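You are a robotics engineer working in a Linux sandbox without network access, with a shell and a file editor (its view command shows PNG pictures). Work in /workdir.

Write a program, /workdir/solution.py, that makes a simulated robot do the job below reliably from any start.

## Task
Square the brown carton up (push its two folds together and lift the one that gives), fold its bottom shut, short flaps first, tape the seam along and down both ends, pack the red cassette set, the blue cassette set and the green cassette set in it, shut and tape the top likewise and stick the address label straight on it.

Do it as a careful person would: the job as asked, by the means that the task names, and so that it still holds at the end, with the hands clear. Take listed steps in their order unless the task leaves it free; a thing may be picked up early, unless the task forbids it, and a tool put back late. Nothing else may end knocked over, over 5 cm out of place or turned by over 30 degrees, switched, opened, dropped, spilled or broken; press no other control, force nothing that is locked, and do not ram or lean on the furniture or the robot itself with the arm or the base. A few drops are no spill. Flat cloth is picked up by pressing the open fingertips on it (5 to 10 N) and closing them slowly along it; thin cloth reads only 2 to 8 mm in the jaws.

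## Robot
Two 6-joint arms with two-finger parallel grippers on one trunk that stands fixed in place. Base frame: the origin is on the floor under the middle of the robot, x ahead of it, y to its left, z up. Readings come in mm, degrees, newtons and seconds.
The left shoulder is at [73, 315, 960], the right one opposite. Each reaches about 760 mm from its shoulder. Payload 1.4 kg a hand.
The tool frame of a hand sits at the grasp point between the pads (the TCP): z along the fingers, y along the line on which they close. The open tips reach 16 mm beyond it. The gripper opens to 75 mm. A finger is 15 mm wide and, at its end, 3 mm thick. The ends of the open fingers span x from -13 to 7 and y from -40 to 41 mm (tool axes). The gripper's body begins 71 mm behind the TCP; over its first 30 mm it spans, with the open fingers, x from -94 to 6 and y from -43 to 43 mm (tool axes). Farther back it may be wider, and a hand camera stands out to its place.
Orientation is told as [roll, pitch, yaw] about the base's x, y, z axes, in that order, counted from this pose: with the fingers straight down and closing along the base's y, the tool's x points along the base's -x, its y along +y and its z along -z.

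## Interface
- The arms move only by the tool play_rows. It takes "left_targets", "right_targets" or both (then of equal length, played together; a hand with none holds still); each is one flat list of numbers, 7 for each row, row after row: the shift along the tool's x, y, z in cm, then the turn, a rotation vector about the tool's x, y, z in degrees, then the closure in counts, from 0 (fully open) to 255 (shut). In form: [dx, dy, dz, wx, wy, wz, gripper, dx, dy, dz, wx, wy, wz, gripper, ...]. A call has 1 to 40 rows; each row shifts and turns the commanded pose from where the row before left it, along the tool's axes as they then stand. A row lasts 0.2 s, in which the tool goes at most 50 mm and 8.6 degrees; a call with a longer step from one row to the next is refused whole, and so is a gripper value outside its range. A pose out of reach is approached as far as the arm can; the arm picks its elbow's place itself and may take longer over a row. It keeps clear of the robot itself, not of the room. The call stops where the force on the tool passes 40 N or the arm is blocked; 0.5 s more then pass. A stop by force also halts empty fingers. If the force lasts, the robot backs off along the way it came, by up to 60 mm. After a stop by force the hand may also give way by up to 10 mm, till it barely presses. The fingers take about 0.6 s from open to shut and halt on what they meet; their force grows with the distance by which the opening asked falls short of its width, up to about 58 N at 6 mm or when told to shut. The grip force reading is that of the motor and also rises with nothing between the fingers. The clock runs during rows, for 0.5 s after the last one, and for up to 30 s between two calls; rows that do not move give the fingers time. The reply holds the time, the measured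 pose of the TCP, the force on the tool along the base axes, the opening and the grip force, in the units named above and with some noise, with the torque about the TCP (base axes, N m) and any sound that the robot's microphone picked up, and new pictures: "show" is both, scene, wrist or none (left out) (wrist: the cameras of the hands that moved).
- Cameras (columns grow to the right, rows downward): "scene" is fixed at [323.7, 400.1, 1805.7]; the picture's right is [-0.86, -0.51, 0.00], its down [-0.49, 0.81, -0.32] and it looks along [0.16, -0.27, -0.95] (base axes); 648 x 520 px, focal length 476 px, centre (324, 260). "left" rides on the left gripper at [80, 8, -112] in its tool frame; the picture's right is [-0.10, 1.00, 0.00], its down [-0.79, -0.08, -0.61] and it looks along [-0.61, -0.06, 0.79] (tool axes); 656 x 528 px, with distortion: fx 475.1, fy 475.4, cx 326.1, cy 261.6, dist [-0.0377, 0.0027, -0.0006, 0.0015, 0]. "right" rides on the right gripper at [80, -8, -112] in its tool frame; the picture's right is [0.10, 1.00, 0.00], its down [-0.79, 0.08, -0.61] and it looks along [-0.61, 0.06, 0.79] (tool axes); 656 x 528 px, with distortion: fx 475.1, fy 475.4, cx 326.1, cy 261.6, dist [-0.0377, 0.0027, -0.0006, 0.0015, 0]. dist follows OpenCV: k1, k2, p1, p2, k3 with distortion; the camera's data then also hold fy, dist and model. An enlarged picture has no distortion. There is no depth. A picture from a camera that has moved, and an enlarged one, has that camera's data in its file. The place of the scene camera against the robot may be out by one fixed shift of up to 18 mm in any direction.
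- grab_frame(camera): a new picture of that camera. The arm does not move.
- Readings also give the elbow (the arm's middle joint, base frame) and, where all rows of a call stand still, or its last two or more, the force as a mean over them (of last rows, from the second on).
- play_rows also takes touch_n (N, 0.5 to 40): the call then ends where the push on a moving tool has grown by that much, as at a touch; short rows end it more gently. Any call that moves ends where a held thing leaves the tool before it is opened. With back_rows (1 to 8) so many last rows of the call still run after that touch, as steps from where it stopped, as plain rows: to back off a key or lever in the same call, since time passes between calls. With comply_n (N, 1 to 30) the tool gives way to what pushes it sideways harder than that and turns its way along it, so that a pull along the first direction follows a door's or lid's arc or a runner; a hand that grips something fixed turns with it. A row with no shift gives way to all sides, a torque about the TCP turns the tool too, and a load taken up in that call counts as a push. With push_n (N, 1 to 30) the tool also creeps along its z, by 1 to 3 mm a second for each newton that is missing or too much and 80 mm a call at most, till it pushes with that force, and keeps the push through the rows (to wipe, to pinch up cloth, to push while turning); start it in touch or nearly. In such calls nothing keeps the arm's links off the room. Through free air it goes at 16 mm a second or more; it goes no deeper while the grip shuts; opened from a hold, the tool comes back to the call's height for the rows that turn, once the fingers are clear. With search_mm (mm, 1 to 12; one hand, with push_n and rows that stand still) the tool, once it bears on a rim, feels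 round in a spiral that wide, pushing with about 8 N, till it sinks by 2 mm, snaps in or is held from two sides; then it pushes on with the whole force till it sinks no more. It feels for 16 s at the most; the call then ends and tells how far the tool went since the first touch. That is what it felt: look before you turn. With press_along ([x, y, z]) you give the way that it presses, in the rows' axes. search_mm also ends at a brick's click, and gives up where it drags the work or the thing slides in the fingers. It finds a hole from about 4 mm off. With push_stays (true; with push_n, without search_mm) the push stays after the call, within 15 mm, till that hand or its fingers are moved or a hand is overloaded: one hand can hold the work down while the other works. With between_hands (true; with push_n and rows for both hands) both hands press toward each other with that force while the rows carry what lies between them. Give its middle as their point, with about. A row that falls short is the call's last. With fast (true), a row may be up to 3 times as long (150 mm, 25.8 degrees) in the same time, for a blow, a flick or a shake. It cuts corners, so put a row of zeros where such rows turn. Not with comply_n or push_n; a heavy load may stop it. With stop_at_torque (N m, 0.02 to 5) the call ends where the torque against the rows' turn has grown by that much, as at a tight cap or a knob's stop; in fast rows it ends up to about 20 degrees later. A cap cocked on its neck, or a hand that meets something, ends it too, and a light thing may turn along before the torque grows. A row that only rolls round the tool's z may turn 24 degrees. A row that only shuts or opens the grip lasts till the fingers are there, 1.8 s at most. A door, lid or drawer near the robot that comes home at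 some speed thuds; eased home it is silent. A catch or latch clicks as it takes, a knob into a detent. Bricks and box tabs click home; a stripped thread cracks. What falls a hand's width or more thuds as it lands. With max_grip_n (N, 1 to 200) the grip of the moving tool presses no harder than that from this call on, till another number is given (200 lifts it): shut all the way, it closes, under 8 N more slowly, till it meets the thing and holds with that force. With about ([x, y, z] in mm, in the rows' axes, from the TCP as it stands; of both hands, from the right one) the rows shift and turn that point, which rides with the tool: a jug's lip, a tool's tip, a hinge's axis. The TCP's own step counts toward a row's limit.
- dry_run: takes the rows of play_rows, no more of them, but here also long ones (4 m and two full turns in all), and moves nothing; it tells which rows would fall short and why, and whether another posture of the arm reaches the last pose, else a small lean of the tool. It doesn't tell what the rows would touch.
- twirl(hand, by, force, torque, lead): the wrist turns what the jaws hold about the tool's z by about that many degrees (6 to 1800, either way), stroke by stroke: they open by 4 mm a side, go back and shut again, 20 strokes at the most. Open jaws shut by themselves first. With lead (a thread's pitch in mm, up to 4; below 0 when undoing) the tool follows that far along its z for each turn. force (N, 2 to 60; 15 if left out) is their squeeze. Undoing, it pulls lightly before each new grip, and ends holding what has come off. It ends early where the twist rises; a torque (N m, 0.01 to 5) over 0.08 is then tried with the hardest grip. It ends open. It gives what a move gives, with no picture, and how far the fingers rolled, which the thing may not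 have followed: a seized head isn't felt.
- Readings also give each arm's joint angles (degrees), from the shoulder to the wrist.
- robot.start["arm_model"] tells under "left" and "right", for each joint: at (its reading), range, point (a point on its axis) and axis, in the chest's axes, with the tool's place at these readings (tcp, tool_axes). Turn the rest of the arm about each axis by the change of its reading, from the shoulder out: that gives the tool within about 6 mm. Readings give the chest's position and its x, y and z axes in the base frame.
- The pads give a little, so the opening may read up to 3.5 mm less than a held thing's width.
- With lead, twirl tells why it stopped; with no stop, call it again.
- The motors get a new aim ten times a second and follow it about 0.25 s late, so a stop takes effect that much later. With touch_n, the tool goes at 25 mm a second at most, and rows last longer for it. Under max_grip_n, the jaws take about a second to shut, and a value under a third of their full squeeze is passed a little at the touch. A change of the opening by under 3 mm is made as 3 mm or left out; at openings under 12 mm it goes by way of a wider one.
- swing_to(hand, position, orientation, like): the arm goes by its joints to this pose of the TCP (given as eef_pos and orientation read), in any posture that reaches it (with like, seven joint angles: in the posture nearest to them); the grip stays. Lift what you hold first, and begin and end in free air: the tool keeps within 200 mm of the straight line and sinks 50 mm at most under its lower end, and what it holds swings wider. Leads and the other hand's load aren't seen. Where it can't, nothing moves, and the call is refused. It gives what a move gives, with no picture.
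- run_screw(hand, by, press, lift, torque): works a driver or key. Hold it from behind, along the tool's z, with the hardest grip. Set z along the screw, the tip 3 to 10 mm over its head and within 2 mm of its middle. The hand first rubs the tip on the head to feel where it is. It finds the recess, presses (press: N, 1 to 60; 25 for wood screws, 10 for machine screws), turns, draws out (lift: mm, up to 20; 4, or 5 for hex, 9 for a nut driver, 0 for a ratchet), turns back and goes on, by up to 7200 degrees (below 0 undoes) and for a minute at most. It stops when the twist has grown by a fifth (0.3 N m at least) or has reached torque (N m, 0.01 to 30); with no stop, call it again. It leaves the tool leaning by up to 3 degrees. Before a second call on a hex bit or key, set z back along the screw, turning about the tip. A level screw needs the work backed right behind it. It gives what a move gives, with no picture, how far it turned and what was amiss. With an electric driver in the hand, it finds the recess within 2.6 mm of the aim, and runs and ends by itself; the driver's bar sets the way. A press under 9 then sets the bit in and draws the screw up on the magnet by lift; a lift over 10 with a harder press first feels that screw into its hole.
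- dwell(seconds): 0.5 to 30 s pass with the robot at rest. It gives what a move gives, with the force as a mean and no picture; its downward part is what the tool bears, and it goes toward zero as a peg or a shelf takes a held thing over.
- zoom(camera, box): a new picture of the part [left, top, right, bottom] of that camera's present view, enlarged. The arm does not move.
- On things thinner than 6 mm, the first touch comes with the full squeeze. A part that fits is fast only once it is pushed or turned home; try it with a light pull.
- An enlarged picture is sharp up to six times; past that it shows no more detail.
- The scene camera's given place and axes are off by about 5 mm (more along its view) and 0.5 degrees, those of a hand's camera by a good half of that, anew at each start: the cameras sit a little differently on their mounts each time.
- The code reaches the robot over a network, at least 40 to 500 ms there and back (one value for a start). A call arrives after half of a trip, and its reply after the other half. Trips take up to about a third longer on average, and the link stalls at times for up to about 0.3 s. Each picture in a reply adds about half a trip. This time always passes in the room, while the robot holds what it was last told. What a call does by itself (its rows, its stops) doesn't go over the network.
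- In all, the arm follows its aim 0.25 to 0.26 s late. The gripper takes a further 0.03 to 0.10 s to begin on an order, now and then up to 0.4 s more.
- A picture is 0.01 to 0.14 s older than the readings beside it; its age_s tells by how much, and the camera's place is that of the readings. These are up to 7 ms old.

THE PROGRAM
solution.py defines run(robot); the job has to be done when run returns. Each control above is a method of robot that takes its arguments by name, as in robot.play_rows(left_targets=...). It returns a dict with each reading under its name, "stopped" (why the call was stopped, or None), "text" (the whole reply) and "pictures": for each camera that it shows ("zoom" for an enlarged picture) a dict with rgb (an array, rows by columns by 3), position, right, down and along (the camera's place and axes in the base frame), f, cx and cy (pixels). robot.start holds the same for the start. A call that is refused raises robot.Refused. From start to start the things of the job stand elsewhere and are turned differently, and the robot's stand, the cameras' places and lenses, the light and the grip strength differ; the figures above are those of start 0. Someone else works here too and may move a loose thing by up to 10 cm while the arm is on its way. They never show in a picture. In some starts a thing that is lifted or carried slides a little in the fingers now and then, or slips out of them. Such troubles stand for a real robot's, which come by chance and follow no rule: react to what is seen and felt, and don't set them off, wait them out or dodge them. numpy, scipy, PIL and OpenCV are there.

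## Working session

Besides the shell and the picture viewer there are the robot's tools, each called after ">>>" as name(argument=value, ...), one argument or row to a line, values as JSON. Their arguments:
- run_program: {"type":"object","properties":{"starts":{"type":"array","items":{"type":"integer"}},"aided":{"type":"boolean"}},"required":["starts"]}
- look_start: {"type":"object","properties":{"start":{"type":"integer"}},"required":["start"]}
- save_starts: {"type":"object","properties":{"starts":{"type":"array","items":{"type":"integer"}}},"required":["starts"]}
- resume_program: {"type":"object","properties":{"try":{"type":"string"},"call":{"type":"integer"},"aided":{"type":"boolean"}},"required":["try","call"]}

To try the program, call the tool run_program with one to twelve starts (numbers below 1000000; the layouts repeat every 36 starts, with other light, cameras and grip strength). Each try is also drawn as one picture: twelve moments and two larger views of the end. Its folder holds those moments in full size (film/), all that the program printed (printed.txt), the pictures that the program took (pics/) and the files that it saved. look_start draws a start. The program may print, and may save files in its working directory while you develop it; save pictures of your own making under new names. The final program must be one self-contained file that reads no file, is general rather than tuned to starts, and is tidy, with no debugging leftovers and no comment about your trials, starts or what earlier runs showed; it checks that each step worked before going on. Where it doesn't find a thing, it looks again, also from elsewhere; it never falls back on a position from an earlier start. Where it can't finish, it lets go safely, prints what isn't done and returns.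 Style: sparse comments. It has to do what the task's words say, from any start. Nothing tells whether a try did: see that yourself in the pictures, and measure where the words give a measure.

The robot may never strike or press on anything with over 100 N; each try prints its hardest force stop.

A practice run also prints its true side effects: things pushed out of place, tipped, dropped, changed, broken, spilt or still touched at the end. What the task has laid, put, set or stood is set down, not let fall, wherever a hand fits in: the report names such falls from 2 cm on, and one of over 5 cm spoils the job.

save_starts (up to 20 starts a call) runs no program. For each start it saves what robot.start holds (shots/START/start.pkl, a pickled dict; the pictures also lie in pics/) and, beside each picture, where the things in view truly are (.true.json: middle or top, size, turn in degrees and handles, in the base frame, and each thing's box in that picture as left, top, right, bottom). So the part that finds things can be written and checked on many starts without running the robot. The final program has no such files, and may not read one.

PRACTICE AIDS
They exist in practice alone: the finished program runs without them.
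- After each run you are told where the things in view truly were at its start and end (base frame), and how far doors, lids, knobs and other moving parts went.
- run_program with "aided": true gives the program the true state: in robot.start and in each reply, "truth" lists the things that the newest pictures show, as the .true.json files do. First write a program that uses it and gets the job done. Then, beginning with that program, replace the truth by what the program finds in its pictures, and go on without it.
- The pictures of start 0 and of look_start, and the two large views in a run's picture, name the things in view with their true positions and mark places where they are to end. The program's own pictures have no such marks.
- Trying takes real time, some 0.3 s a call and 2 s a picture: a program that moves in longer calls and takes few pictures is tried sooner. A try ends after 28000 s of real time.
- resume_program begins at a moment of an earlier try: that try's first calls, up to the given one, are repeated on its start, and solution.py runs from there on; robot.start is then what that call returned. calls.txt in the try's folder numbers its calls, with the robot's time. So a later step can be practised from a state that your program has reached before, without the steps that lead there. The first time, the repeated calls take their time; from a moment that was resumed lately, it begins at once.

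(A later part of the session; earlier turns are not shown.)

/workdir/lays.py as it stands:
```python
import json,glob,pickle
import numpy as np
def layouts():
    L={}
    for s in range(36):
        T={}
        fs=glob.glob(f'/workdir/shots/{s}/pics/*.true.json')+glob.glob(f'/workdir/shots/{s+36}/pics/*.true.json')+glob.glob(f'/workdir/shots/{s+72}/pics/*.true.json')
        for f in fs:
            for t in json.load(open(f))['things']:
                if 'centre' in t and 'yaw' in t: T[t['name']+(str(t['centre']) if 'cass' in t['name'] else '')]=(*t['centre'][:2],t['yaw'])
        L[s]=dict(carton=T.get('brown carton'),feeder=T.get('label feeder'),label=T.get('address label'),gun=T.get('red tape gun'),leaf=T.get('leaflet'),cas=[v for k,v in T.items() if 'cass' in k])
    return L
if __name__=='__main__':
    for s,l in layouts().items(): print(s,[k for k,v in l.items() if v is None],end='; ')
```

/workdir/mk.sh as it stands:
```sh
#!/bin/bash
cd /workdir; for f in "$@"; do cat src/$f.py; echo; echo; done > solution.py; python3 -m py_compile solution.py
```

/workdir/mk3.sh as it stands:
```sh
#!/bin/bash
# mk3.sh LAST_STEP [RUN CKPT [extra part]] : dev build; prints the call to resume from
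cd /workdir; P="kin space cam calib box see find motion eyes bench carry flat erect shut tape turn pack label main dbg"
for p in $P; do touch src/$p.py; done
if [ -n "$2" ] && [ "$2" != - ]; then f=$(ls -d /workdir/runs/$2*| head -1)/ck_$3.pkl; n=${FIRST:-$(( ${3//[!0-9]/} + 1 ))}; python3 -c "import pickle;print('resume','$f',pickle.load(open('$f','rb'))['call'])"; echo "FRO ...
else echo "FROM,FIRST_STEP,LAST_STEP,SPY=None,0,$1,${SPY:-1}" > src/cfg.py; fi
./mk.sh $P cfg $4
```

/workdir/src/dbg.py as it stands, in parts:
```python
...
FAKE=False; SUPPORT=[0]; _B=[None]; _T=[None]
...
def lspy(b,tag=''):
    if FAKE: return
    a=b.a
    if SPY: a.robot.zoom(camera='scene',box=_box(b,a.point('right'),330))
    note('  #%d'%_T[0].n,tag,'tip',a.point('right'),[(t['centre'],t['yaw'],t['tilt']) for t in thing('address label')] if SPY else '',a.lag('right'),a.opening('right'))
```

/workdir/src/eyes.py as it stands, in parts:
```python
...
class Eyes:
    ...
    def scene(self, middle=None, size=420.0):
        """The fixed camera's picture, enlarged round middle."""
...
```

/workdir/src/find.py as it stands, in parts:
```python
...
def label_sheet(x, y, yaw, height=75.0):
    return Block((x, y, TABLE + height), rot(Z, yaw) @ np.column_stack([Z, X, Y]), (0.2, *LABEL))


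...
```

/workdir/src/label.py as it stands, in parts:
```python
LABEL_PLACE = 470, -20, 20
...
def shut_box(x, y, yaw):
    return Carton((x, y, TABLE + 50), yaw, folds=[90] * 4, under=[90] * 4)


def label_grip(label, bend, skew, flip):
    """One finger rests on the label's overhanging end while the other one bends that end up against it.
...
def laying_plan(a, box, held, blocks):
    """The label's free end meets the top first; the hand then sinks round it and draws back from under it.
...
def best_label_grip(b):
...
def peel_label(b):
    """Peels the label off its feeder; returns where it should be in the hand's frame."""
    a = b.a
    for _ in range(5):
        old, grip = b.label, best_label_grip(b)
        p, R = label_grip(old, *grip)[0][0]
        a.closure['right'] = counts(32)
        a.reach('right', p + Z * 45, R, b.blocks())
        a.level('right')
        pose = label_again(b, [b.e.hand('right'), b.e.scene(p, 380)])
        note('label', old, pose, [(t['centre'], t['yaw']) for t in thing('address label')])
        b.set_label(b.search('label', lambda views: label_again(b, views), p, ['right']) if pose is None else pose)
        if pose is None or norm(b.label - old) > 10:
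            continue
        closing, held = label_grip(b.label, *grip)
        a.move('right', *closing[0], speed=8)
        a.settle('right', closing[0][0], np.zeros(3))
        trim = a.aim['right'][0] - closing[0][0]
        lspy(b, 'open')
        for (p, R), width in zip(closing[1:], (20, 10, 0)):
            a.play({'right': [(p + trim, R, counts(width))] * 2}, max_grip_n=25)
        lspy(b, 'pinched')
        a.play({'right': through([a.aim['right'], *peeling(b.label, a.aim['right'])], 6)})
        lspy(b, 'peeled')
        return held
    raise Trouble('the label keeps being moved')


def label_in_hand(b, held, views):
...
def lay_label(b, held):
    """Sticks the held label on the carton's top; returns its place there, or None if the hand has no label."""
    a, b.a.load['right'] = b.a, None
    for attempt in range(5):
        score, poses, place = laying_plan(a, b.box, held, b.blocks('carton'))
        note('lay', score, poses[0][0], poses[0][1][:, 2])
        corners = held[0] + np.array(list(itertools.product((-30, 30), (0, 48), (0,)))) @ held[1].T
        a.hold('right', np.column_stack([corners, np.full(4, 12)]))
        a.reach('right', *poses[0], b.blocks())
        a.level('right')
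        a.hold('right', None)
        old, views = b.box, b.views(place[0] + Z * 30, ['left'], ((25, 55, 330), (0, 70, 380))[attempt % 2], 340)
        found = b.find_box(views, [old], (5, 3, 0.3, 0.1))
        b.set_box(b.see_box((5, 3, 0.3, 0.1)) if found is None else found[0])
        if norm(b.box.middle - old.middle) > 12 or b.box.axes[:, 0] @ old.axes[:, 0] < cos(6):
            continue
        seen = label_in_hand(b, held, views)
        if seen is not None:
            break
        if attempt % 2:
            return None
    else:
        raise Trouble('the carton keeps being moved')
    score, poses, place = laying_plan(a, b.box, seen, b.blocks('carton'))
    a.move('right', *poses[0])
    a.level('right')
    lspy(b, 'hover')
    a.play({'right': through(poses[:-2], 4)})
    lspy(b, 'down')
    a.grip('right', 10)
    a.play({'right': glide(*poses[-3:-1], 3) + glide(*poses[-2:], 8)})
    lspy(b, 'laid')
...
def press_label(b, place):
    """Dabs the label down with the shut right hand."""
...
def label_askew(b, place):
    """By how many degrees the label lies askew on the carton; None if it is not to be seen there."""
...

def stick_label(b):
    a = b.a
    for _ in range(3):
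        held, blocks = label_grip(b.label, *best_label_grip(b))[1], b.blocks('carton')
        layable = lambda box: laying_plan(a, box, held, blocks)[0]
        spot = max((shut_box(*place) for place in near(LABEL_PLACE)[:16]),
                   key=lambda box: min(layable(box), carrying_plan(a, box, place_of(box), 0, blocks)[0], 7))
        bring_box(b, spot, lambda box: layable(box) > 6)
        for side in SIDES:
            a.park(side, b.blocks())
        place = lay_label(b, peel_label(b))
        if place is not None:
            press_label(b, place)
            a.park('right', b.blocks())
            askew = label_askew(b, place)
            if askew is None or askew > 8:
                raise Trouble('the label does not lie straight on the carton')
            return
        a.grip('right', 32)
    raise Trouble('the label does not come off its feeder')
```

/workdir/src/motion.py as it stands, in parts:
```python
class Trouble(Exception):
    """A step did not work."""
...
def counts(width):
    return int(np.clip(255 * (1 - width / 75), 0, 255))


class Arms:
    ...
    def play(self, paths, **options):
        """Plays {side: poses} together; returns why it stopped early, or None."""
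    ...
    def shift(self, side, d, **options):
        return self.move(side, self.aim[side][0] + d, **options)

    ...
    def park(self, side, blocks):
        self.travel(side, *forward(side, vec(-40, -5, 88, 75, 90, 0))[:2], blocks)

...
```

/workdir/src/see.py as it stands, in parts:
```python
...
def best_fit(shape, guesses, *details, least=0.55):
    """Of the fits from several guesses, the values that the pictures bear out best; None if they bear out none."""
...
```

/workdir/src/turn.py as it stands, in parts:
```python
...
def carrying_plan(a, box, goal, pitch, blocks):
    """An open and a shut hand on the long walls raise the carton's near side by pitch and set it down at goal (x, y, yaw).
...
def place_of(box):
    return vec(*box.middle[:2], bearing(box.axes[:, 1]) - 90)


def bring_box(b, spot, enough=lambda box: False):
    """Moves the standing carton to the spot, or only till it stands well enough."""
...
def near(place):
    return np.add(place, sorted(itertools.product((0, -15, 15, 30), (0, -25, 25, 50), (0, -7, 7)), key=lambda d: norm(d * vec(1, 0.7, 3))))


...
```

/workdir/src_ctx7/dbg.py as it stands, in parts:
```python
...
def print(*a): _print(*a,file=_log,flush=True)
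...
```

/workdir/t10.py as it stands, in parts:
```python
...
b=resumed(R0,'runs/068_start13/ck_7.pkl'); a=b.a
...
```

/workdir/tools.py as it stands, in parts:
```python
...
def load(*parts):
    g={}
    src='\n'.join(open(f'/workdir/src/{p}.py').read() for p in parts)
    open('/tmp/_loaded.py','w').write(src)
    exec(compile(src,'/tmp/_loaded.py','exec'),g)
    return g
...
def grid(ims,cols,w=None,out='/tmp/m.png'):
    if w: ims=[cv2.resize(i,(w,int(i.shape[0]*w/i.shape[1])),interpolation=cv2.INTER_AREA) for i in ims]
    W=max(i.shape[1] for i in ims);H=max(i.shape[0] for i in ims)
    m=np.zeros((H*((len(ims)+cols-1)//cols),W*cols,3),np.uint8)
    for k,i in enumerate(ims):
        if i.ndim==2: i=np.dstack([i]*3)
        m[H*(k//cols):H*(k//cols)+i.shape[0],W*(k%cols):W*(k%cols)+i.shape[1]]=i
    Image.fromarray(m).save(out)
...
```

```bash
cd /workdir && ls runs/075*/pics/*.png | tail -22 | xargs -n1 basename | tr '\n' ' '; RUN=075 python3 - <<'E'
from tools import *
d=glob.glob('runs/075*')[0]
fs=[f for f in sorted(glob.glob(d+'/pics/*.png')) if 914<int(os.path.basename(f).split('_')[0])<940]
ims=[]
for f in fs[:8]:
    im=(255*(np.array(Image.open(f).convert('RGB'))/255.)**.7).astype(np.uint8); cv2.putText(im,os.path.basename(f)[:-4],(4,22),0,.8,(255,255,0),2); ims.append(im)
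grid(ims,4,360)
E
```

```text
1027_right.png 1028_zoom.png 1030_right.png 1031_zoom.png 945_left.png 950_left.png 952_right.png 954_zoom.png 959_left.png 961_right.png 962_zoom.png 966_left.png 968_right.png 969_zoom.png 973_left.png 975_right.png 976_zoom.png 983_right.png 984_zoom.png 988_zoom.png 992_zoom.png 994_zoom.png Traceback (most recent call last):
  File "<stdin>", line 7, in <module>
  File "/workdir/tools.py", line 18, in grid
    W=max(i.shape[1] for i in ims);H=max(i.shape[0] for i in ims)
ValueError: max() iterable argument is empty
```

View /tmp/m.png

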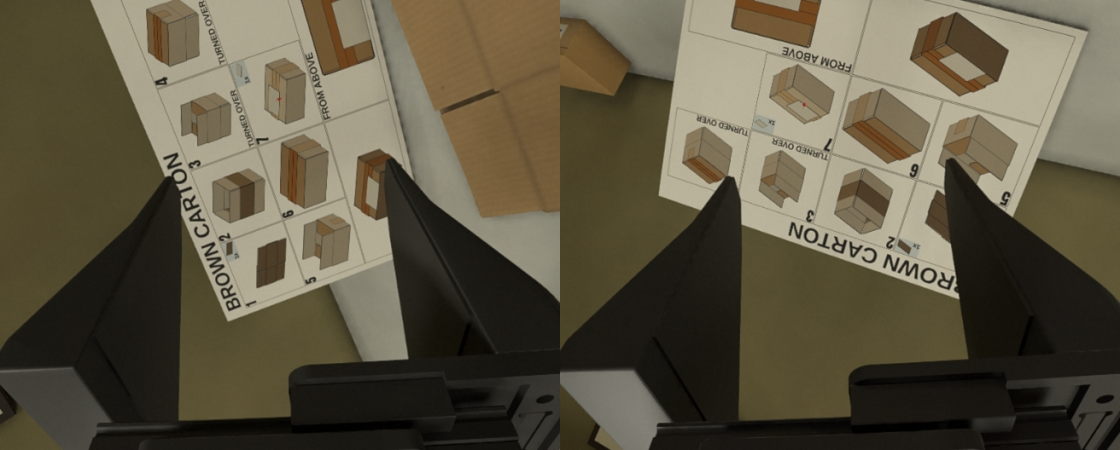

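```bash
cd /workdir && cat > pv.py <<'E'
from tools import *
# pv.py RUN COLS W from to [kind] : montage of pictures by number
d=glob.glob('runs/'+sys.argv[1]+'*')[0]; n=lambda f:int(os.path.basename(f).split('_')[0])
fs=[f for f in sorted(glob.glob(d+'/pics/*.png'),key=n) if int(sys.argv[4])<=n(f)<=int(sys.argv[5]) and (len(sys.argv)<7 or any(k in f for k in sys.argv[6:]))]
ims=[]
for f in fs[:16]:
    im=(255*(np.array(Image.open(f).convert('RGB'))/255.)**.7).astype(np.uint8); cv2.putText(im,os.path.basename(f)[:-4],(4,22),0,.8,(255,255,0),2); ims.append(im)
print(len(fs)); grid(ims,int(sys.argv[2]),int(sys.argv[3]))
E
ls runs/075*/pics/*.png | xargs -n1 basename | sort -n | tr '\n' ' '; python3 pv.py 075 4 340 988 1012
```

```text
945_left.png 950_left.png 952_right.png 954_zoom.png 959_left.png 961_right.png 962_zoom.png 966_left.png 968_right.png 969_zoom.png 973_left.png 975_right.png 976_zoom.png 983_right.png 984_zoom.png 988_zoom.png 992_zoom.png 994_zoom.png 1001_left.png 1002_zoom.png 1008_left.png 1009_zoom.png 1017_right.png 1018_zoom.png 1021_right.png 1022_zoom.png 1024_right.png 1025_zoom.png 1027_right.png 1028_zoom.png 1030_right.png 1031_zoom.png 7
```

View /tmp/m.png

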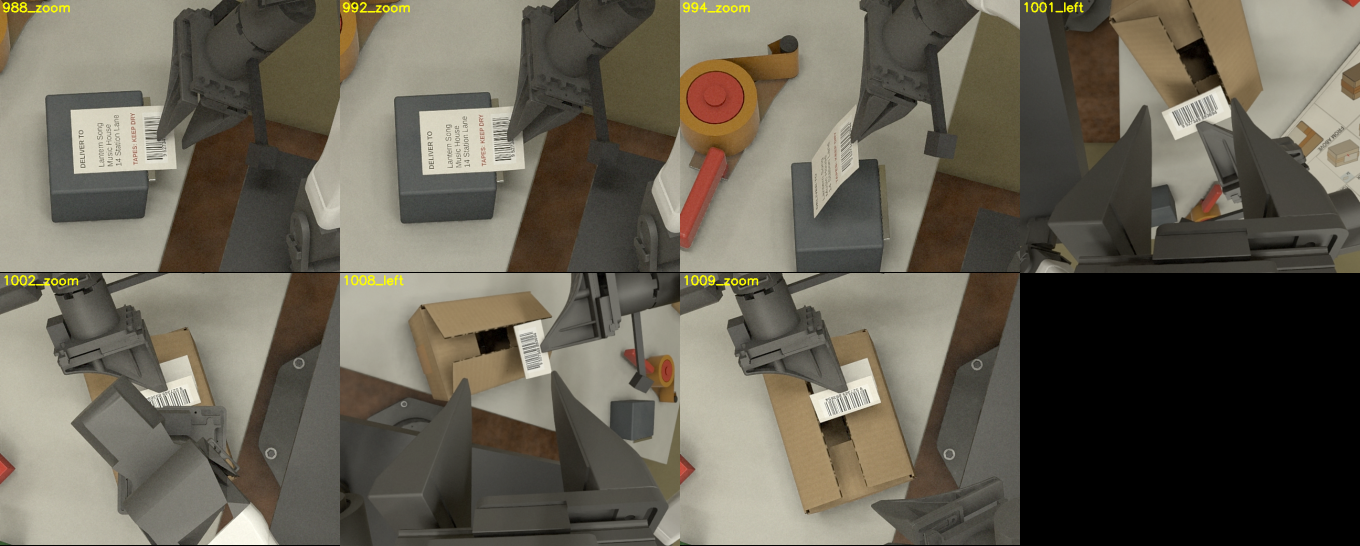

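```bash
cd /workdir && python3 - <<'E'
p='src/label.py'; s=open(p).read()
s=s.replace("""            a.play({'right': [(p + trim, R, counts(width))] * 2}, max_grip_n=25)""","""            a.play({'right': [(p + trim, R, counts(width))] * (2 if width else 6)}, max_grip_n=25)""")
s=s.replace("""        lspy(b, 'peeled')
        return held
    raise Trouble('the label keeps being moved')""","""        lspy(b, 'peeled')
        a.shift('right', Y * 90 + Z * 20)
        if FAKE or best_fit(lambda k: [label_sheet(*k)], [b.label], (3, 3, 2), [b.e.scene(closing[0][0], 380)], 'paper', (), 4, least=0.7) is None:
            return held
    raise Trouble('the label does not come off its feeder')""")
s=s.replace("""    \"\"\"Sticks the held label on the carton's top; returns its place there, or None if the hand has no label.\"\"\"
    a, b.a.load['right'] = b.a, None
    for attempt in range(5):""","""    \"\"\"Sticks the held label on the carton's top; returns its place there.\"\"\"
    a, seen = b.a, None
    for attempt in range(4):""")
s=s.replace("""        if seen is not None:
            break
        if attempt % 2:
            return None
    else:
        raise Trouble('the carton keeps being moved')
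    score, poses, place = laying_plan(a, b.box, seen, b.blocks('carton'))""","""        if seen is not None:
            break
    score, poses, place = laying_plan(a, b.box, seen or held, b.blocks('carton'))""")
i=s.index('def stick_label')
s=s[:i]+'''def stick_label(b):
    a, held, blocks = b.a, label_grip(b.label, *best_label_grip(b))[1], b.blocks('carton')
    layable = lambda box: laying_plan(a, box, held, blocks)[0]
    spot = max((shut_box(*place) for place in near(LABEL_PLACE)[:16]),
               key=lambda box: min(layable(box), carrying_plan(a, box, place_of(box), 0, blocks)[0], 7))
    bring_box(b, spot, lambda box: layable(box) > 6)
    a.park('left', b.blocks())
    place = lay_label(b, peel_label(b))
    press_label(b, place)
    a.park('right', b.blocks())
    askew = label_askew(b, place)
    if askew is None or askew > 8:
        raise Trouble('the label does not lie straight on the carton')
'''
open(p,'w').write(s)
E
./mk3.sh 12 - && time OMP_NUM_THREADS=1 python3 fake.py 2>&1 | sort -n | cut -c1-150
```

```text
Still running in the background as job /tmp/bash_jobs.1000/64e81c0094fb (pid 16347).
```

```bash
cd /tmp/fk; ls -lt *.txt | head -5; for s in $(seq 0 35); do [ $s.txt -nt /workdir/solution.py ] && echo "$s $(grep '^>>' $s.txt | tail -1) | $(grep -c '!!' $s.txt) | $(grep Trouble: $s.txt | tail -1) | $(grep '^spot' $s.txt | tr '\n' ' ')"; done | cut -c1-200
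```

```text
-rw-r--r-- 1 agent agent 3913 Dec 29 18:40 32.txt
-rw-r--r-- 1 agent agent  829 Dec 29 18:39 35.txt
-rw-r--r-- 1 agent agent    0 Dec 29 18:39 log.txt
-rw-r--r-- 1 agent agent  829 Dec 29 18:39 34.txt
-rw-r--r-- 1 agent agent 1628 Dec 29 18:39 33.txt
0 >> 2 make room | 0 | Trouble: there is no room for the red cassette set | spot 5.1 [530. -30. 859.] -40.0 
1 >> 2 make room | 0 | Trouble: there is no room for the green cassette set | spot 8 [515. -50. 859.] -40.0 
2 >> 8 turn it over | 2 | Trouble: the carton does not get turned over | spot 8 [485. -30. 859.] -40.0 
3 >> 10 fold the top shut | 4 | Trouble: the arms cannot both get to their places | spot 8 [485. -30. 859.] -40.0 spot 8 [515. -30. 790.] -30.0 
4 >> 2 make room | 0 | Trouble: the arms cannot both get to their places | spot 8 [485. -50. 859.] -40.0 
5 >> 2 make room | 0 | Trouble: there is no room for the green cassette set | spot 5.6 [470.  50. 859.] -25.0 
6 >> 2 make room | 0 | Trouble: there is no room for the blue cassette set | spot -0.2 [455.  90. 859.] -30.0 
7 >> 2 make room | 0 | Trouble: there is no room for the red cassette set | spot 8 [485. -50. 859.] -40.0 
8 >> 5 square it | 2 | Trouble: the arms cannot both get to their places | spot 7.1 [485.  10. 859.] -40.0 
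9 >> 8 turn it over | 5 | Trouble: the carton does not get turned over | spot 8 [485.  10. 859.] -35.0 
10 >> 2 make room | 0 | Trouble: there is no room for the blue cassette set | spot 5.1 [530. -30. 859.] -40.0 
11 >> 7 tape the bottom | 0 | Trouble: the right arm cannot get to its place | spot 8 [485. -50. 859.] -40.0 
12 >> 12 stick the label on | 4 | Trouble: the right arm cannot get to its place | spot 8 [485. -50. 859.] -40.0 spot 8 [485. -70. 790.] -35.0 
13 >> 12 stick the label on | 3 |  | spot 8 [485. -50. 859.] -40.0 spot 8 [485. -70. 790.] -35.0 
14 >> 2 make room | 0 | Trouble: the green cassette set is out of reach | spot 1.7 [530. -30. 859.] -40.0 
15 >> 2 make room | 0 | Trouble: there is no room for the red cassette set | spot 6.5 [470.  50. 859.] -30.0 
16 >> 2 make room | 0 | Trouble: the green cassette set is out of reach | spot 8 [485. -30. 859.] -40.0 
17 >> 2 make room | 0 | Trouble: there is no room for the red cassette set | spot 1.8 [515.  10. 859.] -40.0 
18 >> 2 make room | 0 | Trouble: there is no room for the red cassette set | spot 8 [500. -50. 859.] -40.0 
19 >> 2 make room | 0 | Trouble: there is no room for the blue cassette set | spot 8 [485. -30. 859.] -40.0 
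20 >> 2 make room | 0 | Trouble: there is no room for the red cassette set | spot 8 [455. -50. 859.] -45.0 
21 >> 12 stick the label on | 0 |  | spot 8 [485. -50. 859.] -40.0 spot 8 [485. -70. 790.] -35.0 
22 >> 9 pack it | 2 | Trouble: no free way for the right arm | spot 8 [485. -30. 859.] -40.0 
23 >> 2 make room | 0 | Trouble: the blue cassette set is out of reach | spot 8 [485. -30. 859.] -40.0 
24 >> 2 make room | 0 | Trouble: there is no room for the blue cassette set | spot 8 [485.  10. 859.] -35.0 
25 >> 2 make room | 0 | Trouble: the green cassette set is out of reach | spot 8 [485. -30. 859.] -40.0 
26 >> 7 tape the bottom | 4 | Trouble: the right arm cannot get to its place | spot 8 [470.  10. 859.] -35.0 
27 >> 8 turn it over | 4 | Trouble: the carton does not get turned over | spot 8 [485.  10. 859.] -35.0 
28 >> 8 turn it over | 0 | Trouble: the carton does not get turned over | spot 8 [440. -70. 859.] -20.0 
29 >> 10 fold the top shut | 0 | Trouble: no free way for the right arm | spot 8 [485. -50. 859.] -40.0 spot 8 [485. -70. 790.] -35.0 
30 >> 8 turn it over | 2 | Trouble: the carton does not get turned over | spot 8 [485. -30. 859.] -40.0 
31 >> 8 turn it over | 3 | Trouble: the carton does not get turned over | spot 8 [485. -10. 859.] -35.0 
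32 >> 8 turn it over | 4 |  | spot 8 [485.  10. 859.] -35.0 
33 >> 5 square it | 0 | Trouble: the arms cannot both get to their places | spot 8 [485. -10. 859.] -35.0 
34 >> 2 make room | 0 | Trouble: there is no room for the red cassette set | spot 8 [470.  10. 859.] -25.0 
35 >> 2 make room | 0 | Trouble: there is no room for the blue cassette set | spot 8 [485. -30. 859.] -40.0 
```

```bash
cd /workdir; for d in runs/057*; do echo $d $(stat -c %y $d/printed.txt | cut -c12-19) $(ls $d | tr '\n' ' '); done; stat -c '%y %n' runs/056*/printed.txt runs/058*/printed.txt runs/073*/printed.txt runs/074*/printed.txt; python3 - <<'E'
import pickle
from lays import layouts
L=layouts(); T=pickle.load(open('tables.pkl','rb'))
for s in range(36):
    l=L[s]; f=lambda p: None if p is None else tuple(int(v) for v in p)
    print(s,f(T[s]),'c',f(l['carton']),'l',f(l['label']),'g',f(l['gun']),'lf',f(l['leaf']),[f(c) for c in l['cas']])
E
```

```text
runs/057_start1 13:00:34 cal.pkl calls.txt film film.png log.txt pics printed.txt rec.pkl solution.py views.pkl
runs/057_start2 13:00:33 cal.pkl calls.txt film film.png log.txt pics printed.txt rec.pkl solution.py views.pkl
runs/057_start22 13:00:02 cal.pkl calls.txt film film.png log.txt pics printed.txt rec.pkl solution.py views.pkl
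runs/057_start33 13:00:32 cal.pkl calls.txt film film.png log.txt pics printed.txt rec.pkl solution.py views.pkl
runs/057_start4 13:00:32 cal.pkl calls.txt film film.png log.txt pics printed.txt rec.pkl solution.py views.pkl
runs/057_start6 13:00:02 cal.pkl calls.txt film film.png log.txt pics printed.txt rec.pkl solution.py views.pkl
runs/057_start7 13:00:01 cal.pkl calls.txt film film.png log.txt pics printed.txt rec.pkl solution.py views.pkl
runs/057_start8 13:00:02 cal.pkl calls.txt film film.png log.txt pics printed.txt rec.pkl solution.py views.pkl
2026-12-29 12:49:46.319405189 +0000 runs/056_start13/printed.txt
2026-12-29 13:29:17.648461762 +0000 runs/058_start13/printed.txt
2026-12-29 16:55:15.690143206 +0000 runs/073_start13/printed.txt
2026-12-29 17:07:29.597765036 +0000 runs/074_start13/printed.txt
0 (325, 740, -685) c (515, 100, -90) l (455, -280, -90) g None lf None [(440, 303, 75), (551, 343, -7), (500, 453, -170)]
1 (320, 405, -850) c (506, -178, -76) l (439, -554, -78) g None lf None [(363, -212, -79), (665, 12, 102), (513, 108, -135)]
2 (185, 725, -445) c (332, 62, -83) l (283, -289, -77) g None lf None [(292, 254, -165), (414, 362, 10), (336, 498, -124)]
3 (280, 675, -725) c (409, 80, -81) l (357, -320, -75) g None lf None [(423, 222, -180), (484, 311, -7), (551, 417, -30)]
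4 (230, 645, -615) c (406, -96, 17) l (369, -415, -102) g (576, -428, -94) lf None [(507, 121, -166), (522, 195, 177), (324, 311, 40)]
5 (150, 635, -550) c (437, 33, -3) l (362, -202, -101) g None lf None [(431, 241, 172), (541, 329, 86), (377, 378, -100)]
6 (150, 685, -455) c (478, 142, -105) l (374, -157, -112) g None lf None [(486, 301, 6), (508, 391, -14), (370, 483, 64)]
7 (235, 620, -735) c None l (419, -389, -112) g None lf None [(532, 156, -6), (611, 258, -171), (463, 408, -111)]
8 (155, 695, -710) c (465, 146, -150) l (339, -298, -114) g None lf None [(276, 320, -85), (501, 380, 121), (346, 448, -25)]
9 (175, 695, -695) c (380, 98, -86) l (349, -262, -87) g None lf None [(518, 291, -29), (512, 481, 123), (387, 351, -68)]
10 (150, 735, -575) c (515, 100, -90) l (455, -280, -90) g None lf None [(570, 335, 9), (392, 260, 41), (571, 432, 152)]
11 (325, 720, -590) c (497, 55, -79) l (397, -278, -88) g (638, -336, -103) lf None [(456, 328, -143), (584, 310, 128), (626, 459, -24)]
12 (245, 640, -490) c (365, -26, -50) l (290, -374, -99) g None lf None [(515, 198, 36), (485, 329, 64), (365, 204, 5)]
13 (150, 635, -780) c (487, 71, -88) l (305, -424, -71) g None lf None [(334, 405, -81), (346, 212, 174), (508, 344, -116)]
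14 (225, 640, -715) c (506, 40, -93) l (460, -263, -101) g None lf None [(473, 209, 176), (449, 292, 26), (668, 323, 89)]
15 (235, 790, -500) c (415, 150, -90) l (355, -230, -90) g (557, -254, -85) lf None [(420, 315, 2), (340, 389, -14), (378, 522, 9)]
16 (150, 260, -485) c (400, 91, -59) l (385, -329, -61) g None lf None [(430, 268, 174), (462, 382, -8), (597, 387, 89)]
17 (150, 795, -610) c (452, 169, -89) l (455, -230, -90) g None lf None [(557, 363, 79), (423, 397, -167), (551, 512, 145)]
18 (180, 595, -785) c (468, -88, -84) l (422, -420, -75) g None lf None [(522, 87, 174), (561, 179, -25), (573, 341, -50)]
19 (230, 500, -590) c (430, 36, -121) l (370, -348, -95) g (548, -354, -90) lf None [(380, 225, -14), (346, 319, 178), (474, 342, -128)]
20 (150, 740, -675) c (442, 92, -95) l (389, -288, -98) g None lf None [(628, 250, -145), (464, 300, 72), (499, 453, 58)]
21 (150, 635, -725) c (444, 7, -114) l (378, -369, -91) g None lf None [(482, 385, 165), (401, 276, -82), (508, 199, -7)]
22 (230, 685, -670) c None l (355, -330, -90) g (557, -354, -85) lf None [(366, 229, 177), (506, 328, 38), (396, 439, 82)]
23 (285, 685, -715) c (453, 59, -101) l (398, -306, -90) g (594, -343, -80) lf None [(423, 223, 14), (599, 237, 95), (470, 366, -107)]
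24 (235, 580, -500) c (349, 130, -71) l (361, -273, -92) g None lf None [(541, 336, 108), (379, 317, -24), (406, 455, 62)]
25 (150, 740, -540) c (490, 52, -92) l (381, -296, -113) g None lf None [(382, 279, -84), (552, 309, 20), (572, 446, 102)]
26 (240, 795, -615) c (440, 122, -80) l (337, -248, -87) g (563, -283, -110) lf None [(503, 311, 6), (369, 325, -115), (516, 554, 154)]
27 (185, 715, -290) c (354, 116, -89) l (273, -213, -106) g None lf None [(425, 267, -2), (276, 290, 156), (395, 423, -52)]
28 (190, 455, -720) c (326, 65, -73) l None g None lf (691, 40, -91) [(435, 303, 23), (272, 329, 89), (454, 444, -175)]
29 (225, 500, -580) c (427, 121, -98) l (295, -292, -102) g (533, -402, -64) lf None [(362, 287, 1), (529, 328, 172), (355, 428, 33)]
30 (180, 610, -530) c (391, 55, -97) l (278, -269, -93) g (484, -347, -100) lf None [(516, 342, -129), (327, 272, -54), (277, 486, -122)]
31 (190, 655, -410) c (427, 40, -93) l (280, -269, -112) g None lf None [(421, 233, 174), (293, 251, 122), (376, 421, -166)]
32 (190, 695, -670) c (365, 100, -90) l (305, -280, -90) g (507, -304, -85) lf None [(431, 311, -128), (246, 271, -126), (374, 481, 114)]
33 (180, 735, -590) c (455, 147, -128) l (252, -204, -83) g (545, -329, -84) lf None [(263, 234, -149), (279, 441, 160), (465, 360, 47)]
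34 (250, 705, -700) c (444, 56, -14) l (359, -277, -63) g (571, -290, -90) lf None [(444, 229, 174), (340, 294, -6), (403, 457, -63)]
35 (205, 690, -730) c (371, 56, -90) l (328, -306, -94) g None lf None [(326, 248, -93), (468, 240, -71), (369, 408, 114)]
```

>>> run_program(
  starts=[0,1,2,3,4,5,6,7,8,9,10,11],
  aided=true,
)

```text
start 0: the program ran to its end; ended at 478 s after 306 calls; force stops 0; side effects: none; picture: runs/076_start0/film.png
truly, at the start (base frame, mm): brown carton middle [515.0, 100.0, 742.0], turned -90.0 degrees; cassette set middle [440.0, 303.0, 776.0], turned 75.0 degrees; brown carton inside top [473.0, 100.0, 813.0], turned -90.0 degrees; cassette set middle [551.0, 343.0, 776.0], turned -7.0 degrees; cassette set middle [500.0, 453.0, 776.0], turned -170.0 degrees; address label middle [455.0, -280.0, 815.0], turned -90.0 degrees; brown carton back bottom flap middle [431.0, -40.0, 751.0], turned to 0.0 degrees (shut 90.0, open 0.0); brown carton right bottom flap middle [435.0, -70.0, 744.0], turned to -0.0 degrees (shut 90.0, open 0.0); brown carton front bottom flap middle [431.0, 100.0, 742.0], turned to 0.0 degrees (shut 90.0, open 0.0); brown carton left bottom flap middle [435.0, 130.0, 748.0], turned to 0.0 degrees (shut 90.0, open 0.0); brown carton back wall middle [515.0, -40.0, 751.0], turned to 178.0 degrees (shut 90.0, open 0.0); brown carton left wall middle [515.0, 130.0, 748.0], turned to 2.0 degrees (shut 90.0, open 0.0); label feeder middle [481.0, -280.0, 777.0], turned -90.0 degrees; brown carton back top flap middle [599.0, -40.0, 751.0], turned to 0.0 degrees (shut 90.0, open 0.0); brown carton front top flap middle [599.0, 100.0, 742.0], turned to 0.0 degrees (shut 90.0, open 0.0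); brown carton left top flap middle [595.0, 130.0, 748.0], turned to 0.0 degrees (shut 90.0, open 0.0)
truly, at the end (base frame, mm): brown carton middle [512.0, 118.0, 742.0], turned -90.0 degrees; cassette set middle [406.0, 602.0, 776.0], turned 0.0 degrees; brown carton inside top [470.0, 118.0, 814.0], turned -90.0 degrees; cassette set middle [430.0, 526.0, 776.0], turned 0.0 degrees; cassette set middle [500.0, 453.0, 776.0], turned -170.0 degrees; address label middle [455.0, -280.0, 815.0], turned -90.0 degrees; brown carton left bottom flap middle [432.0, 149.0, 748.0], turned to 0.4 degrees (shut 90.0, open 0.0); brown carton back bottom flap middle [428.0, -21.0, 750.0], turned to 0.5 degrees (shut 90.0, open 0.0); brown carton front bottom flap middle [428.0, 119.0, 742.0], turned to -0.0 degrees (shut 90.0, open 0.0); brown carton back wall middle [512.0, -22.0, 751.0], turned to 178.0 degrees (shut 90.0, open 0.0); brown carton right wall middle [512.0, -52.0, 744.0], turned to 2.0 degrees (shut 90.0, open 0.0); brown carton left wall middle [512.0, 148.0, 748.0], turned to 2.0 degrees (shut 90.0, open 0.0); label feeder middle [481.0, -280.0, 777.0], turned -90.0 degrees; brown carton right top flap middle [591.0, -52.0, 744.0], turned to -0.0 degrees (shut 90.0, open 0.0); brown carton back top flap middle [595.0, -22.0, 751.0], turned to 0.0 degrees (shut 90.0, open 0.0); brown carton left top flap middle [592.0, 148.0, 748.0], turned to 0.0 degrees (shut 90.0, open 0.0)
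truly, parts that move: brown carton back bottom flap turns from 90 (shut) to 0 (open) degrees: 0 at the start, 0 to 0.6 on the way, 0.5 at the end; brown carton right bottom flap turns from 90 (shut) to 0 (open) degrees: -0 at the start, -0.1 to -0 on the way, -0.1 at the end; brown carton front bottom flap turns from 90 (shut) to 0 (open) degrees: 0 at the start, 0 to 0 on the way, -0 at the end; brown carton left bottom flap turns from 90 (shut) to 0 (open) degrees: 0 at the start, 0 to 0.5 on the way, 0.4 at the end; brown carton back wall turns from 90 (shut) to 0 (open) degrees: 178 at the start, 178 to 178 on the way, 178 at the end; brown carton left wall turns from 90 (shut) to 0 (open) degrees: 2 at the start, 2 to 2 on the way, 2 at the end; brown carton back top flap turns from 90 (shut) to 0 (open) degrees: 0 at the start, 0 to 0 on the way, 0 at the end; brown carton front top flap turns from 90 (shut) to 0 (open) degrees: 0 at the start, 0 to 0 on the way, 0 at the end

start 1: the program ran to its end; ended at 219 s after 112 calls; force stops 0; side effects: none; picture: runs/076_start1/film.png
truly, at the start (base frame, mm): brown carton middle [506.0, -178.0, 742.0], turned -76.0 degrees; cassette set middle [363.0, -212.0, 776.0], turned -79.0 degrees; brown carton inside top [465.0, -188.0, 813.0], turned -76.0 degrees; cassette set middle [665.0, 12.0, 776.0], turned 102.0 degrees; cassette set middle [513.0, 108.0, 776.0], turned -135.0 degrees; address label middle [439.0, -554.0, 815.0], turned -78.0 degrees; brown carton left bottom flap middle [421.0, -168.0, 748.0], turned to 0.0 degrees (shut 90.0, open 0.0); brown carton front bottom flap middle [424.0, -198.0, 742.0], turned to 0.0 degrees (shut 90.0, open 0.0); brown carton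 back bottom flap middle [458.0, -334.0, 751.0], turned to 0.0 degrees (shut 90.0, open 0.0); brown carton left wall middle [499.0, -149.0, 748.0], turned to 2.0 degrees (shut 90.0, open 0.0); brown carton back wall middle [539.0, -314.0, 751.0], turned to 178.0 degrees (shut 90.0, open 0.0); brown carton left top flap middle [576.0, -130.0, 748.0], turned to 0.0 degrees (shut 90.0, open 0.0); brown carton front top flap middle [587.0, -158.0, 742.0], turned to 0.0 degrees (shut 90.0, open 0.0); brown carton back top flap middle [621.0, -294.0, 751.0], turned to 0.0 degrees (shut 90.0, open 0.0); label feeder middle [464.0, -549.0, 777.0], turned -78.0 degrees
truly, at the end (base frame, mm): brown carton middle [506.0, -178.0, 742.0], turned -76.0 degrees; cassette set middle [363.0, -212.0, 776.0], turned -79.0 degrees; brown carton inside top [465.0, -188.0, 813.0], turned -76.0 degrees; cassette set middle [665.0, 12.0, 776.0], turned 102.0 degrees; cassette set middle [481.0, 299.0, 776.0], turned -1.0 degrees; address label middle [439.0, -554.0, 815.0], turned -78.0 degrees; label feeder middle [464.0, -549.0, 777.0], turned -78.0 degrees; brown carton back bottom flap middle [458.0, -334.0, 751.0], turned to 0.0 degrees (shut 90.0, open 0.0)
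truly, parts that move: brown carton left bottom flap turns from 90 (shut) to 0 (open) degrees: 0 at the start, 0 to 0 on the way, 0 at the end; brown carton front bottom flap turns from 90 (shut) to 0 (open) degrees: 0 at the start, 0 to 0 on the way, 0 at the end; brown carton back bottom flap turns from 90 (shut) to 0 (open) degrees: 0 at the start, 0 to 0 on the way, 0 at the end; brown carton left wall turns from 90 (shut) to 0 (open) degrees: 2 at the start, 2 to 2 on the way, 2 at the end; brown carton back wall turns from 90 (shut) to 0 (open) degrees: 178 at the start, 178 to 178 on the way, 178 at the end; brown carton left top flap turns from 90 (shut) to 0 (open) degrees: 0 at the start, 0 to 0 on the way, 0 at the end; brown carton front top flap turns from 90 (shut) to 0 (open) degrees: 0 at the start, 0 to 0 on the way, 0 at the end; brown carton back top flap turns from 90 (shut) to 0 (open) degrees: 0 at the start, 0 to 0 on the way, 0 at the end

start 2: the program ran to its end; ended at 244 s after 131 calls; force stops 0; side effects: post set2 broken; picture: runs/076_start2/film.png
truly, at the start (base frame, mm): brown carton middle [332.0, 62.0, 742.0], turned -83.0 degrees; cassette set middle [292.0, 254.0, 776.0], turned -165.0 degrees; brown carton inside top [290.0, 57.0, 814.0], turned -83.0 degrees; cassette set middle [414.0, 362.0, 776.0], turned 10.0 degrees; cassette set middle [336.0, 498.0, 776.0], turned -124.0 degrees; address label middle [283.0, -289.0, 815.0], turned -77.0 degrees; brown carton front bottom flap middle [248.0, 52.0, 742.0], turned to 0.0 degrees (shut 90.0, open 0.0); brown carton left bottom flap middle [249.0, 83.0, 748.0], turned to 0.0 degrees (shut 90.0, open 0.0); brown carton back bottom flap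 middle [264.0, -87.0, 750.0], turned to 0.0 degrees (shut 90.0, open 0.0); brown carton left wall middle [328.0, 92.0, 748.0], turned to 2.0 degrees (shut 90.0, open 0.0); brown carton back wall middle [348.0, -77.0, 750.0], turned to 178.0 degrees (shut 90.0, open 0.0); brown carton right wall middle [351.0, -107.0, 744.0], turned to 2.0 degrees (shut 90.0, open 0.0); brown carton left top flap middle [408.0, 101.0, 748.0], turned to 0.0 degrees (shut 90.0, open 0.0); brown carton front top flap middle [415.0, 72.0, 742.0], turned to 0.0 degrees (shut 90.0, open 0.0); brown carton back top flap middle [431.0, -67.0, 750.0], turned to 0.0 degrees (shut 90.0, open 0.0); brown carton right top flap middle [431.0, -98.0, 744.0], turned to -0.0 degrees (shut 90.0, open 0.0)
truly, at the end (base frame, mm): brown carton middle [332.0, 62.0, 742.0], turned -83.0 degrees; cassette set middle [234.0, 474.0, 776.0], turned -90.0 degrees; cassette set middle [458.0, 477.0, 776.0], turned 0.0 degrees; cassette set middle [336.0, 498.0, 776.0], turned -124.0 degrees; address label middle [283.0, -289.0, 815.0], turned -77.0 degrees; label feeder middle [308.0, -283.0, 777.0], turned -77.0 degrees; brown carton left bottom flap middle [249.0, 83.0, 748.0], turned to 0.0 degrees (shut 90.0, open 0.0); brown carton left wall middle [328.0, 92.0, 748.0], turned to 2.0 degrees (shut 90.0, open 0.0); red tape gun middle [495.0, -298.0, 769.0], turned -91.0 degrees; brown carton left top flap middle [408.0, 101.0, 748.0], turned to 0.0 degrees (shut 90.0, open 0.0); brown carton front bottom flap middle [248.0, 52.0, 742.0], turned to 0.0 degrees (shut 90.0, open 0.0)
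truly, parts that move: brown carton front bottom flap turns from 90 (shut) to 0 (open) degrees: 0 at the start, 0 to 0 on the way, 0 at the end; brown carton left bottom flap turns from 90 (shut) to 0 (open) degrees: 0 at the start, 0 to 0 on the way, 0 at the end; brown carton back bottom flap turns from 90 (shut) to 0 (open) degrees: 0 at the start, 0 to 0 on the way, 0 at the end; brown carton left wall turns from 90 (shut) to 0 (open) degrees: 2 at the start, 2 to 2 on the way, 2 at the end; brown carton back wall turns from 90 (shut) to 0 (open) degrees: 178 at the start, 178 to 178 on the way, 178 at the end; brown carton right wall turns from 90 (shut) to 0 (open) degrees: 2 at the start, 2 to 2 on the way, 2 at the end; brown carton left top flap turns from 90 (shut) to 0 (open) degrees: 0 at the start, 0 to 0 on the way, 0 at the end; brown carton front top flap turns from 90 (shut) to 0 (open) degrees: 0 at the start, 0 to 0 on the way, 0 at the end

start 3: the program ran to its end; ended at 612 s after 331 calls; force stops 1, the hardest at 41 N; side effects: none; picture: runs/076_start3/film.png
truly, at the start (base frame, mm): brown carton middle [409.0, 80.0, 742.0], turned -81.0 degrees; cassette set middle [423.0, 222.0, 776.0], turned -180.0 degrees; brown carton inside top [368.0, 73.0, 813.0], turned -81.0 degrees; cassette set middle [484.0, 311.0, 776.0], turned -7.0 degrees; cassette set middle [551.0, 417.0, 776.0], turned -30.0 degrees; address label middle [357.0, -320.0, 815.0], turned -75.0 degrees; brown carton back bottom flap middle [348.0, -71.0, 751.0], turned to 0.0 degrees (shut 90.0, open 0.0); brown carton front bottom flap middle [326.0, 67.0, 742.0], turned to 0.0 degrees (shut 90.0, open 0.0); brown carton back wall middle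 [431.0, -58.0, 751.0], turned to 178.0 degrees (shut 90.0, open 0.0); brown carton left bottom flap middle [326.0, 97.0, 748.0], turned to 0.0 degrees (shut 90.0, open 0.0); brown carton left wall middle [405.0, 110.0, 748.0], turned to 2.0 degrees (shut 90.0, open 0.0); brown carton back top flap middle [513.0, -45.0, 751.0], turned to 0.0 degrees (shut 90.0, open 0.0); label feeder middle [382.0, -313.0, 777.0], turned -75.0 degrees; brown carton front top flap middle [492.0, 93.0, 742.0], turned to 0.0 degrees (shut 90.0, open 0.0); brown carton left top flap middle [483.0, 122.0, 748.0], turned to 0.0 degrees (shut 90.0, open 0.0)
truly, at the end (base frame, mm): brown carton middle [545.0, 8.0, 859.0], turned 141.0 degrees; cassette set middle [429.0, 553.0, 776.0], turned -180.0 degrees; brown carton inside top [500.0, -47.0, 901.0], turned 141.0 degrees; cassette set middle [354.0, 478.0, 776.0], turned 0.0 degrees; cassette set middle [504.0, 475.0, 776.0], turned 0.0 degrees; address label middle [357.0, -320.0, 815.0], turned -75.0 degrees; brown carton back bottom flap middle [467.0, -78.0, 930.0], turned to 49.9 degrees (shut 90.0, open 0.0); brown carton back wall middle [450.0, -99.0, 859.0], turned to 92.4 degrees (shut 90.0, open 0.0); brown carton right bottom flap middle [445.0, -5.0, 904.0], turned to 88.5 degrees (shut 90.0, open 0.0); brown carton left bottom flap middle [550.0, -86.0, 904.0], turned to 88.1 degrees (shut 90.0, open 0.0); brown carton front bottom flap middle [531.0, -9.0, 935.0], turned to 38.0 degrees (shut 90.0, open 0.0); brown carton right wall middle [419.0, 19.0, 859.0], turned to 87.6 degrees (shut 90.0, open 0.0); brown carton left wall middle [576.0, -110.0, 859.0], turned to 87.6 degrees (shut 90.0, open 0.0); brown carton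 back top flap middle [450.0, -99.0, 775.0], turned to 0.9 degrees (shut 90.0, open 0.0); label feeder middle [382.0, -313.0, 777.0], turned -75.0 degrees; brown carton right top flap middle [419.0, 19.0, 779.0], turned to 0.2 degrees (shut 90.0, open 0.0)
truly, parts that move: brown carton back bottom flap turns from 90 (shut) to 0 (open) degrees: 0 at the start, -14.5 to 88.3 on the way, 49.9 at the end; brown carton front bottom flap turns from 90 (shut) to 0 (open) degrees: 0 at the start, -2 to 74.9 on the way, 38 at the end; brown carton back wall turns from 90 (shut) to 0 (open) degrees: 178 at the start, 62.6 to 178 on the way, 92.4 at the end; brown carton left bottom flap turns from 90 (shut) to 0 (open) degrees: 0 at the start, 0 to 98.7 on the way, 88.1 at the end; brown carton left wall turns from 90 (shut) to 0 (open) degrees: 2 at the start, 2 to 117.4 on the way, 87.6 at the end; brown carton back top flap turns from 90 (shut) to 0 (open) degrees: 0 at the start, 0 to 1 on the way, 0.9 at the end; brown carton front top flap turns from 90 (shut) to 0 (open) degrees: 0 at the start, 0 to 4.2 on the way, 1.8 at the end; brown carton left top flap turns from 90 (shut) to 0 (open) degrees: 0 at the start, 0 to 0.5 on the way, 0.2 at the end

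start 4: the program ran to its end; ended at 1878 s after 958 calls; force stops 0; side effects: none; picture: runs/076_start4/film.png
truly, at the start (base frame, mm): brown carton middle [406.0, -96.0, 742.0], turned 17.0 degrees; cassette set middle [507.0, 121.0, 776.0], turned -166.0 degrees; brown carton inside top [418.0, -136.0, 813.0], turned 17.0 degrees; cassette set middle [522.0, 195.0, 776.0], turned 177.0 degrees; cassette set middle [324.0, 311.0, 776.0], turned 40.0 degrees; address label middle [369.0, -415.0, 815.0], turned -102.0 degrees; brown carton left bottom flap middle [401.0, -181.0, 748.0], turned to 0.0 degrees (shut 90.0, open 0.0); brown carton left wall middle [377.0, -104.0, 748.0], turned to 2.0 degrees (shut 90.0, open 0.0); brown carton front bottom flap middle [430.0, -176.0, 742.0], turned to 0.0 degrees (shut 90.0, open 0.0); brown carton left top flap middle [354.0, -28.0, 748.0], turned to 0.0 degrees (shut 90.0, open 0.0); brown carton front top flap middle [381.0, -15.0, 742.0], turned to 0.0 degrees (shut 90.0, open 0.0); label feeder middle [394.0, -421.0, 777.0], turned -102.0 degrees; brown carton back bottom flap middle [564.0, -135.0, 751.0], turned to 0.0 degrees (shut 90.0, open 0.0); brown carton back wall middle [540.0, -55.0, 751.0], turned to 178.0 degrees (shut 90.0, open 0.0); brown carton back top flap middle [515.0, 26.0, 751.0], turned to 0.0 degrees (shut 90.0, open 0.0); red tape gun middle [576.0, -428.0, 769.0], turned -94.0 degrees
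truly, at the end (base frame, mm): brown carton middle [504.0, -84.0, 790.0], turned -160.0 degrees; address label middle [487.0, -42.0, 840.0], turned -70.0 degrees; brown carton back top flap middle [465.0, 17.0, 838.0], turned to 90.1 degrees (shut 90.0, open 0.0); brown carton right top flap middle [416.0, -38.0, 834.0], turned to 89.8 degrees (shut 90.0, open 0.0); brown carton front top flap middle [492.0, -50.0, 838.0], turned to 90.1 degrees (shut 90.0, open 0.0); brown carton left top flap middle [541.0, 5.0, 834.0], turned to 89.7 degrees (shut 90.0, open 0.0); brown carton back wall middle [453.0, 51.0, 790.0], turned to 90.9 degrees (shut 90.0, open 0.0); brown carton right wall middle [382.0, -51.0, 790.0], turned to 89.1 degrees (shut 90.0, open 0.0); brown carton left wall middle [574.0, 18.0, 790.0], turned to 89.1 degrees (shut 90.0, open 0.0); brown carton back bottom flap middle [465.0, 17.0, 742.0], turned to 90.0 degrees (shut 90.0, open 0.0); label feeder middle [394.0, -421.0, 777.0], turned -102.0 degrees; leaflet middle [755.0, 55.0, 873.0], turned -82.0 degrees; red tape gun middle [581.0, -430.0, 769.0], turned -86.0 degrees
truly, parts that move: brown carton left bottom flap turns from 90 (shut) to 0 (open) degrees: 0 at the start, 0 to 101.7 on the way, 89.7 at the end; brown carton left wall turns from 90 (shut) to 0 (open) degrees: 2 at the start, 2 to 117.7 on the way, 89.1 at the end; brown carton front bottom flap turns from 90 (shut) to 0 (open) degrees: 0 at the start, -0.9 to 90.4 on the way, 90 at the end; brown carton left top flap turns from 90 (shut) to 0 (open) degrees: 0 at the start, 0 to 96.1 on the way, 89.7 at the end; brown carton front top flap turns from 90 (shut) to 0 (open) degrees: 0 at the start, -1.4 to 90.4 on the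 way, 90.1 at the end; brown carton back bottom flap turns from 90 (shut) to 0 (open) degrees: 0 at the start, -14.3 to 90.3 on the way, 90 at the end; brown carton back wall turns from 90 (shut) to 0 (open) degrees: 178 at the start, 62.3 to 178 on the way, 90.9 at the end; brown carton back top flap turns from 90 (shut) to 0 (open) degrees: 0 at the start, -0.2 to 90.3 on the way, 90.1 at the end

start 5: the program ran to its end; ended at 1087 s after 511 calls; force stops 0; side effects: post set2 broken; picture: runs/076_start5/film.png
truly, at the start (base frame, mm): brown carton middle [437.0, 33.0, 742.0], turned -3.0 degrees; cassette set middle [431.0, 241.0, 776.0], turned 172.0 degrees; brown carton inside top [435.0, -9.0, 813.0], turned -3.0 degrees; cassette set middle [541.0, 329.0, 776.0], turned 86.0 degrees; cassette set middle [377.0, 378.0, 776.0], turned -100.0 degrees; address label middle [362.0, -202.0, 815.0], turned -101.0 degrees; brown carton left bottom flap middle [403.0, -45.0, 748.0], turned to 0.0 degrees (shut 90.0, open 0.0); brown carton left wall middle [406.0, 35.0, 748.0], turned to 2.0 degrees (shut 90.0, open 0.0); brown carton front bottom flap middle [432.0, -50.0, 742.0], turned to 0.0 degrees (shut 90.0, open 0.0); brown carton left top flap middle [410.0, 115.0, 748.0], turned to 0.0 degrees (shut 90.0, open 0.0); label feeder middle [387.0, -207.0, 777.0], turned -101.0 degrees; brown carton front top flap middle [441.0, 117.0, 742.0], turned to 0.0 degrees (shut 90.0, open 0.0); brown carton back bottom flap middle [572.0, -57.0, 751.0], turned to 0.0 degrees (shut 90.0, open 0.0); brown carton back wall middle [576.0, 26.0, 751.0], turned to 178.0 degrees (shut 90.0, open 0.0); brown carton back top flap middle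 [580.0, 110.0, 751.0], turned to 0.0 degrees (shut 90.0, open 0.0)
truly, at the end (base frame, mm): brown carton middle [539.0, 21.0, 859.0], turned 144.0 degrees; cassette set middle [305.0, 552.0, 776.0], turned -180.0 degrees; brown carton inside top [497.0, -37.0, 901.0], turned 144.0 degrees; cassette set middle [432.0, 576.0, 776.0], turned 90.0 degrees; cassette set middle [282.0, 425.0, 776.0], turned -90.0 degrees; address label middle [362.0, -202.0, 815.0], turned -101.0 degrees; brown carton right bottom flap middle [441.0, 2.0, 903.0], turned to 89.9 degrees (shut 90.0, open 0.0); brown carton right wall middle [413.0, 24.0, 859.0], turned to 88.3 degrees (shut 90.0, open 0.0); brown carton back bottom flap middle [473.0, -64.0, 907.0], turned to 90.2 degrees (shut 90.0, open 0.0); brown carton front bottom flap middle [518.0, -8.0, 907.0], turned to 89.7 degrees (shut 90.0, open 0.0); brown carton right top flap middle [413.0, 24.0, 779.0], turned to 0.0 degrees (shut 90.0, open 0.0); brown carton back wall middle [452.0, -93.0, 859.0], turned to 91.7 degrees (shut 90.0, open 0.0); brown carton left bottom flap middle [550.0, -73.0, 903.0], turned to 89.9 degrees (shut 90.0, open 0.0); brown carton front top flap middle [539.0, 21.0, 775.0], turned to -0.0 degrees (shut 90.0, open 0.0); brown carton back top flap middle [452.0, -92.0, 775.0], turned to 1.3 degrees (shut 90.0, open 0.0); brown carton left wall middle [578.0, -95.0, 859.0], turned to 88.3 degrees (shut 90.0, open 0.0)
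truly, parts that move: brown carton left bottom flap turns from 90 (shut) to 0 (open) degrees: 0 at the start, -0.1 to 99.1 on the way, 89.9 at the end; brown carton left wall turns from 90 (shut) to 0 (open) degrees: 2 at the start, 2 to 119.6 on the way, 88.3 at the end; brown carton front bottom flap turns from 90 (shut) to 0 (open) degrees: 0 at the start, -1 to 89.8 on the way, 89.7 at the end; brown carton left top flap turns from 90 (shut) to 0 (open) degrees: 0 at the start, 0 to 0.5 on the way, 0.4 at the end; brown carton front top flap turns from 90 (shut) to 0 (open) degrees: 0 at the start, -0.7 to 2.7 on the way, -0 at the end; brown carton back bottom flap turns from 90 (shut) to 0 (open) degrees: 0 at the start, -16.2 to 90.4 on the way, 90.2 at the end; brown carton back wall turns from 90 (shut) to 0 (open) degrees: 178 at the start, 60.4 to 178 on the way, 91.7 at the end; brown carton back top flap turns from 90 (shut) to 0 (open) degrees: 0 at the start, 0 to 3.2 on the way, 1.3 at the end

start 6: the program ran to its end; ended at 275 s after 154 calls; force stops 0; side effects: none; picture: runs/076_start6/film.png
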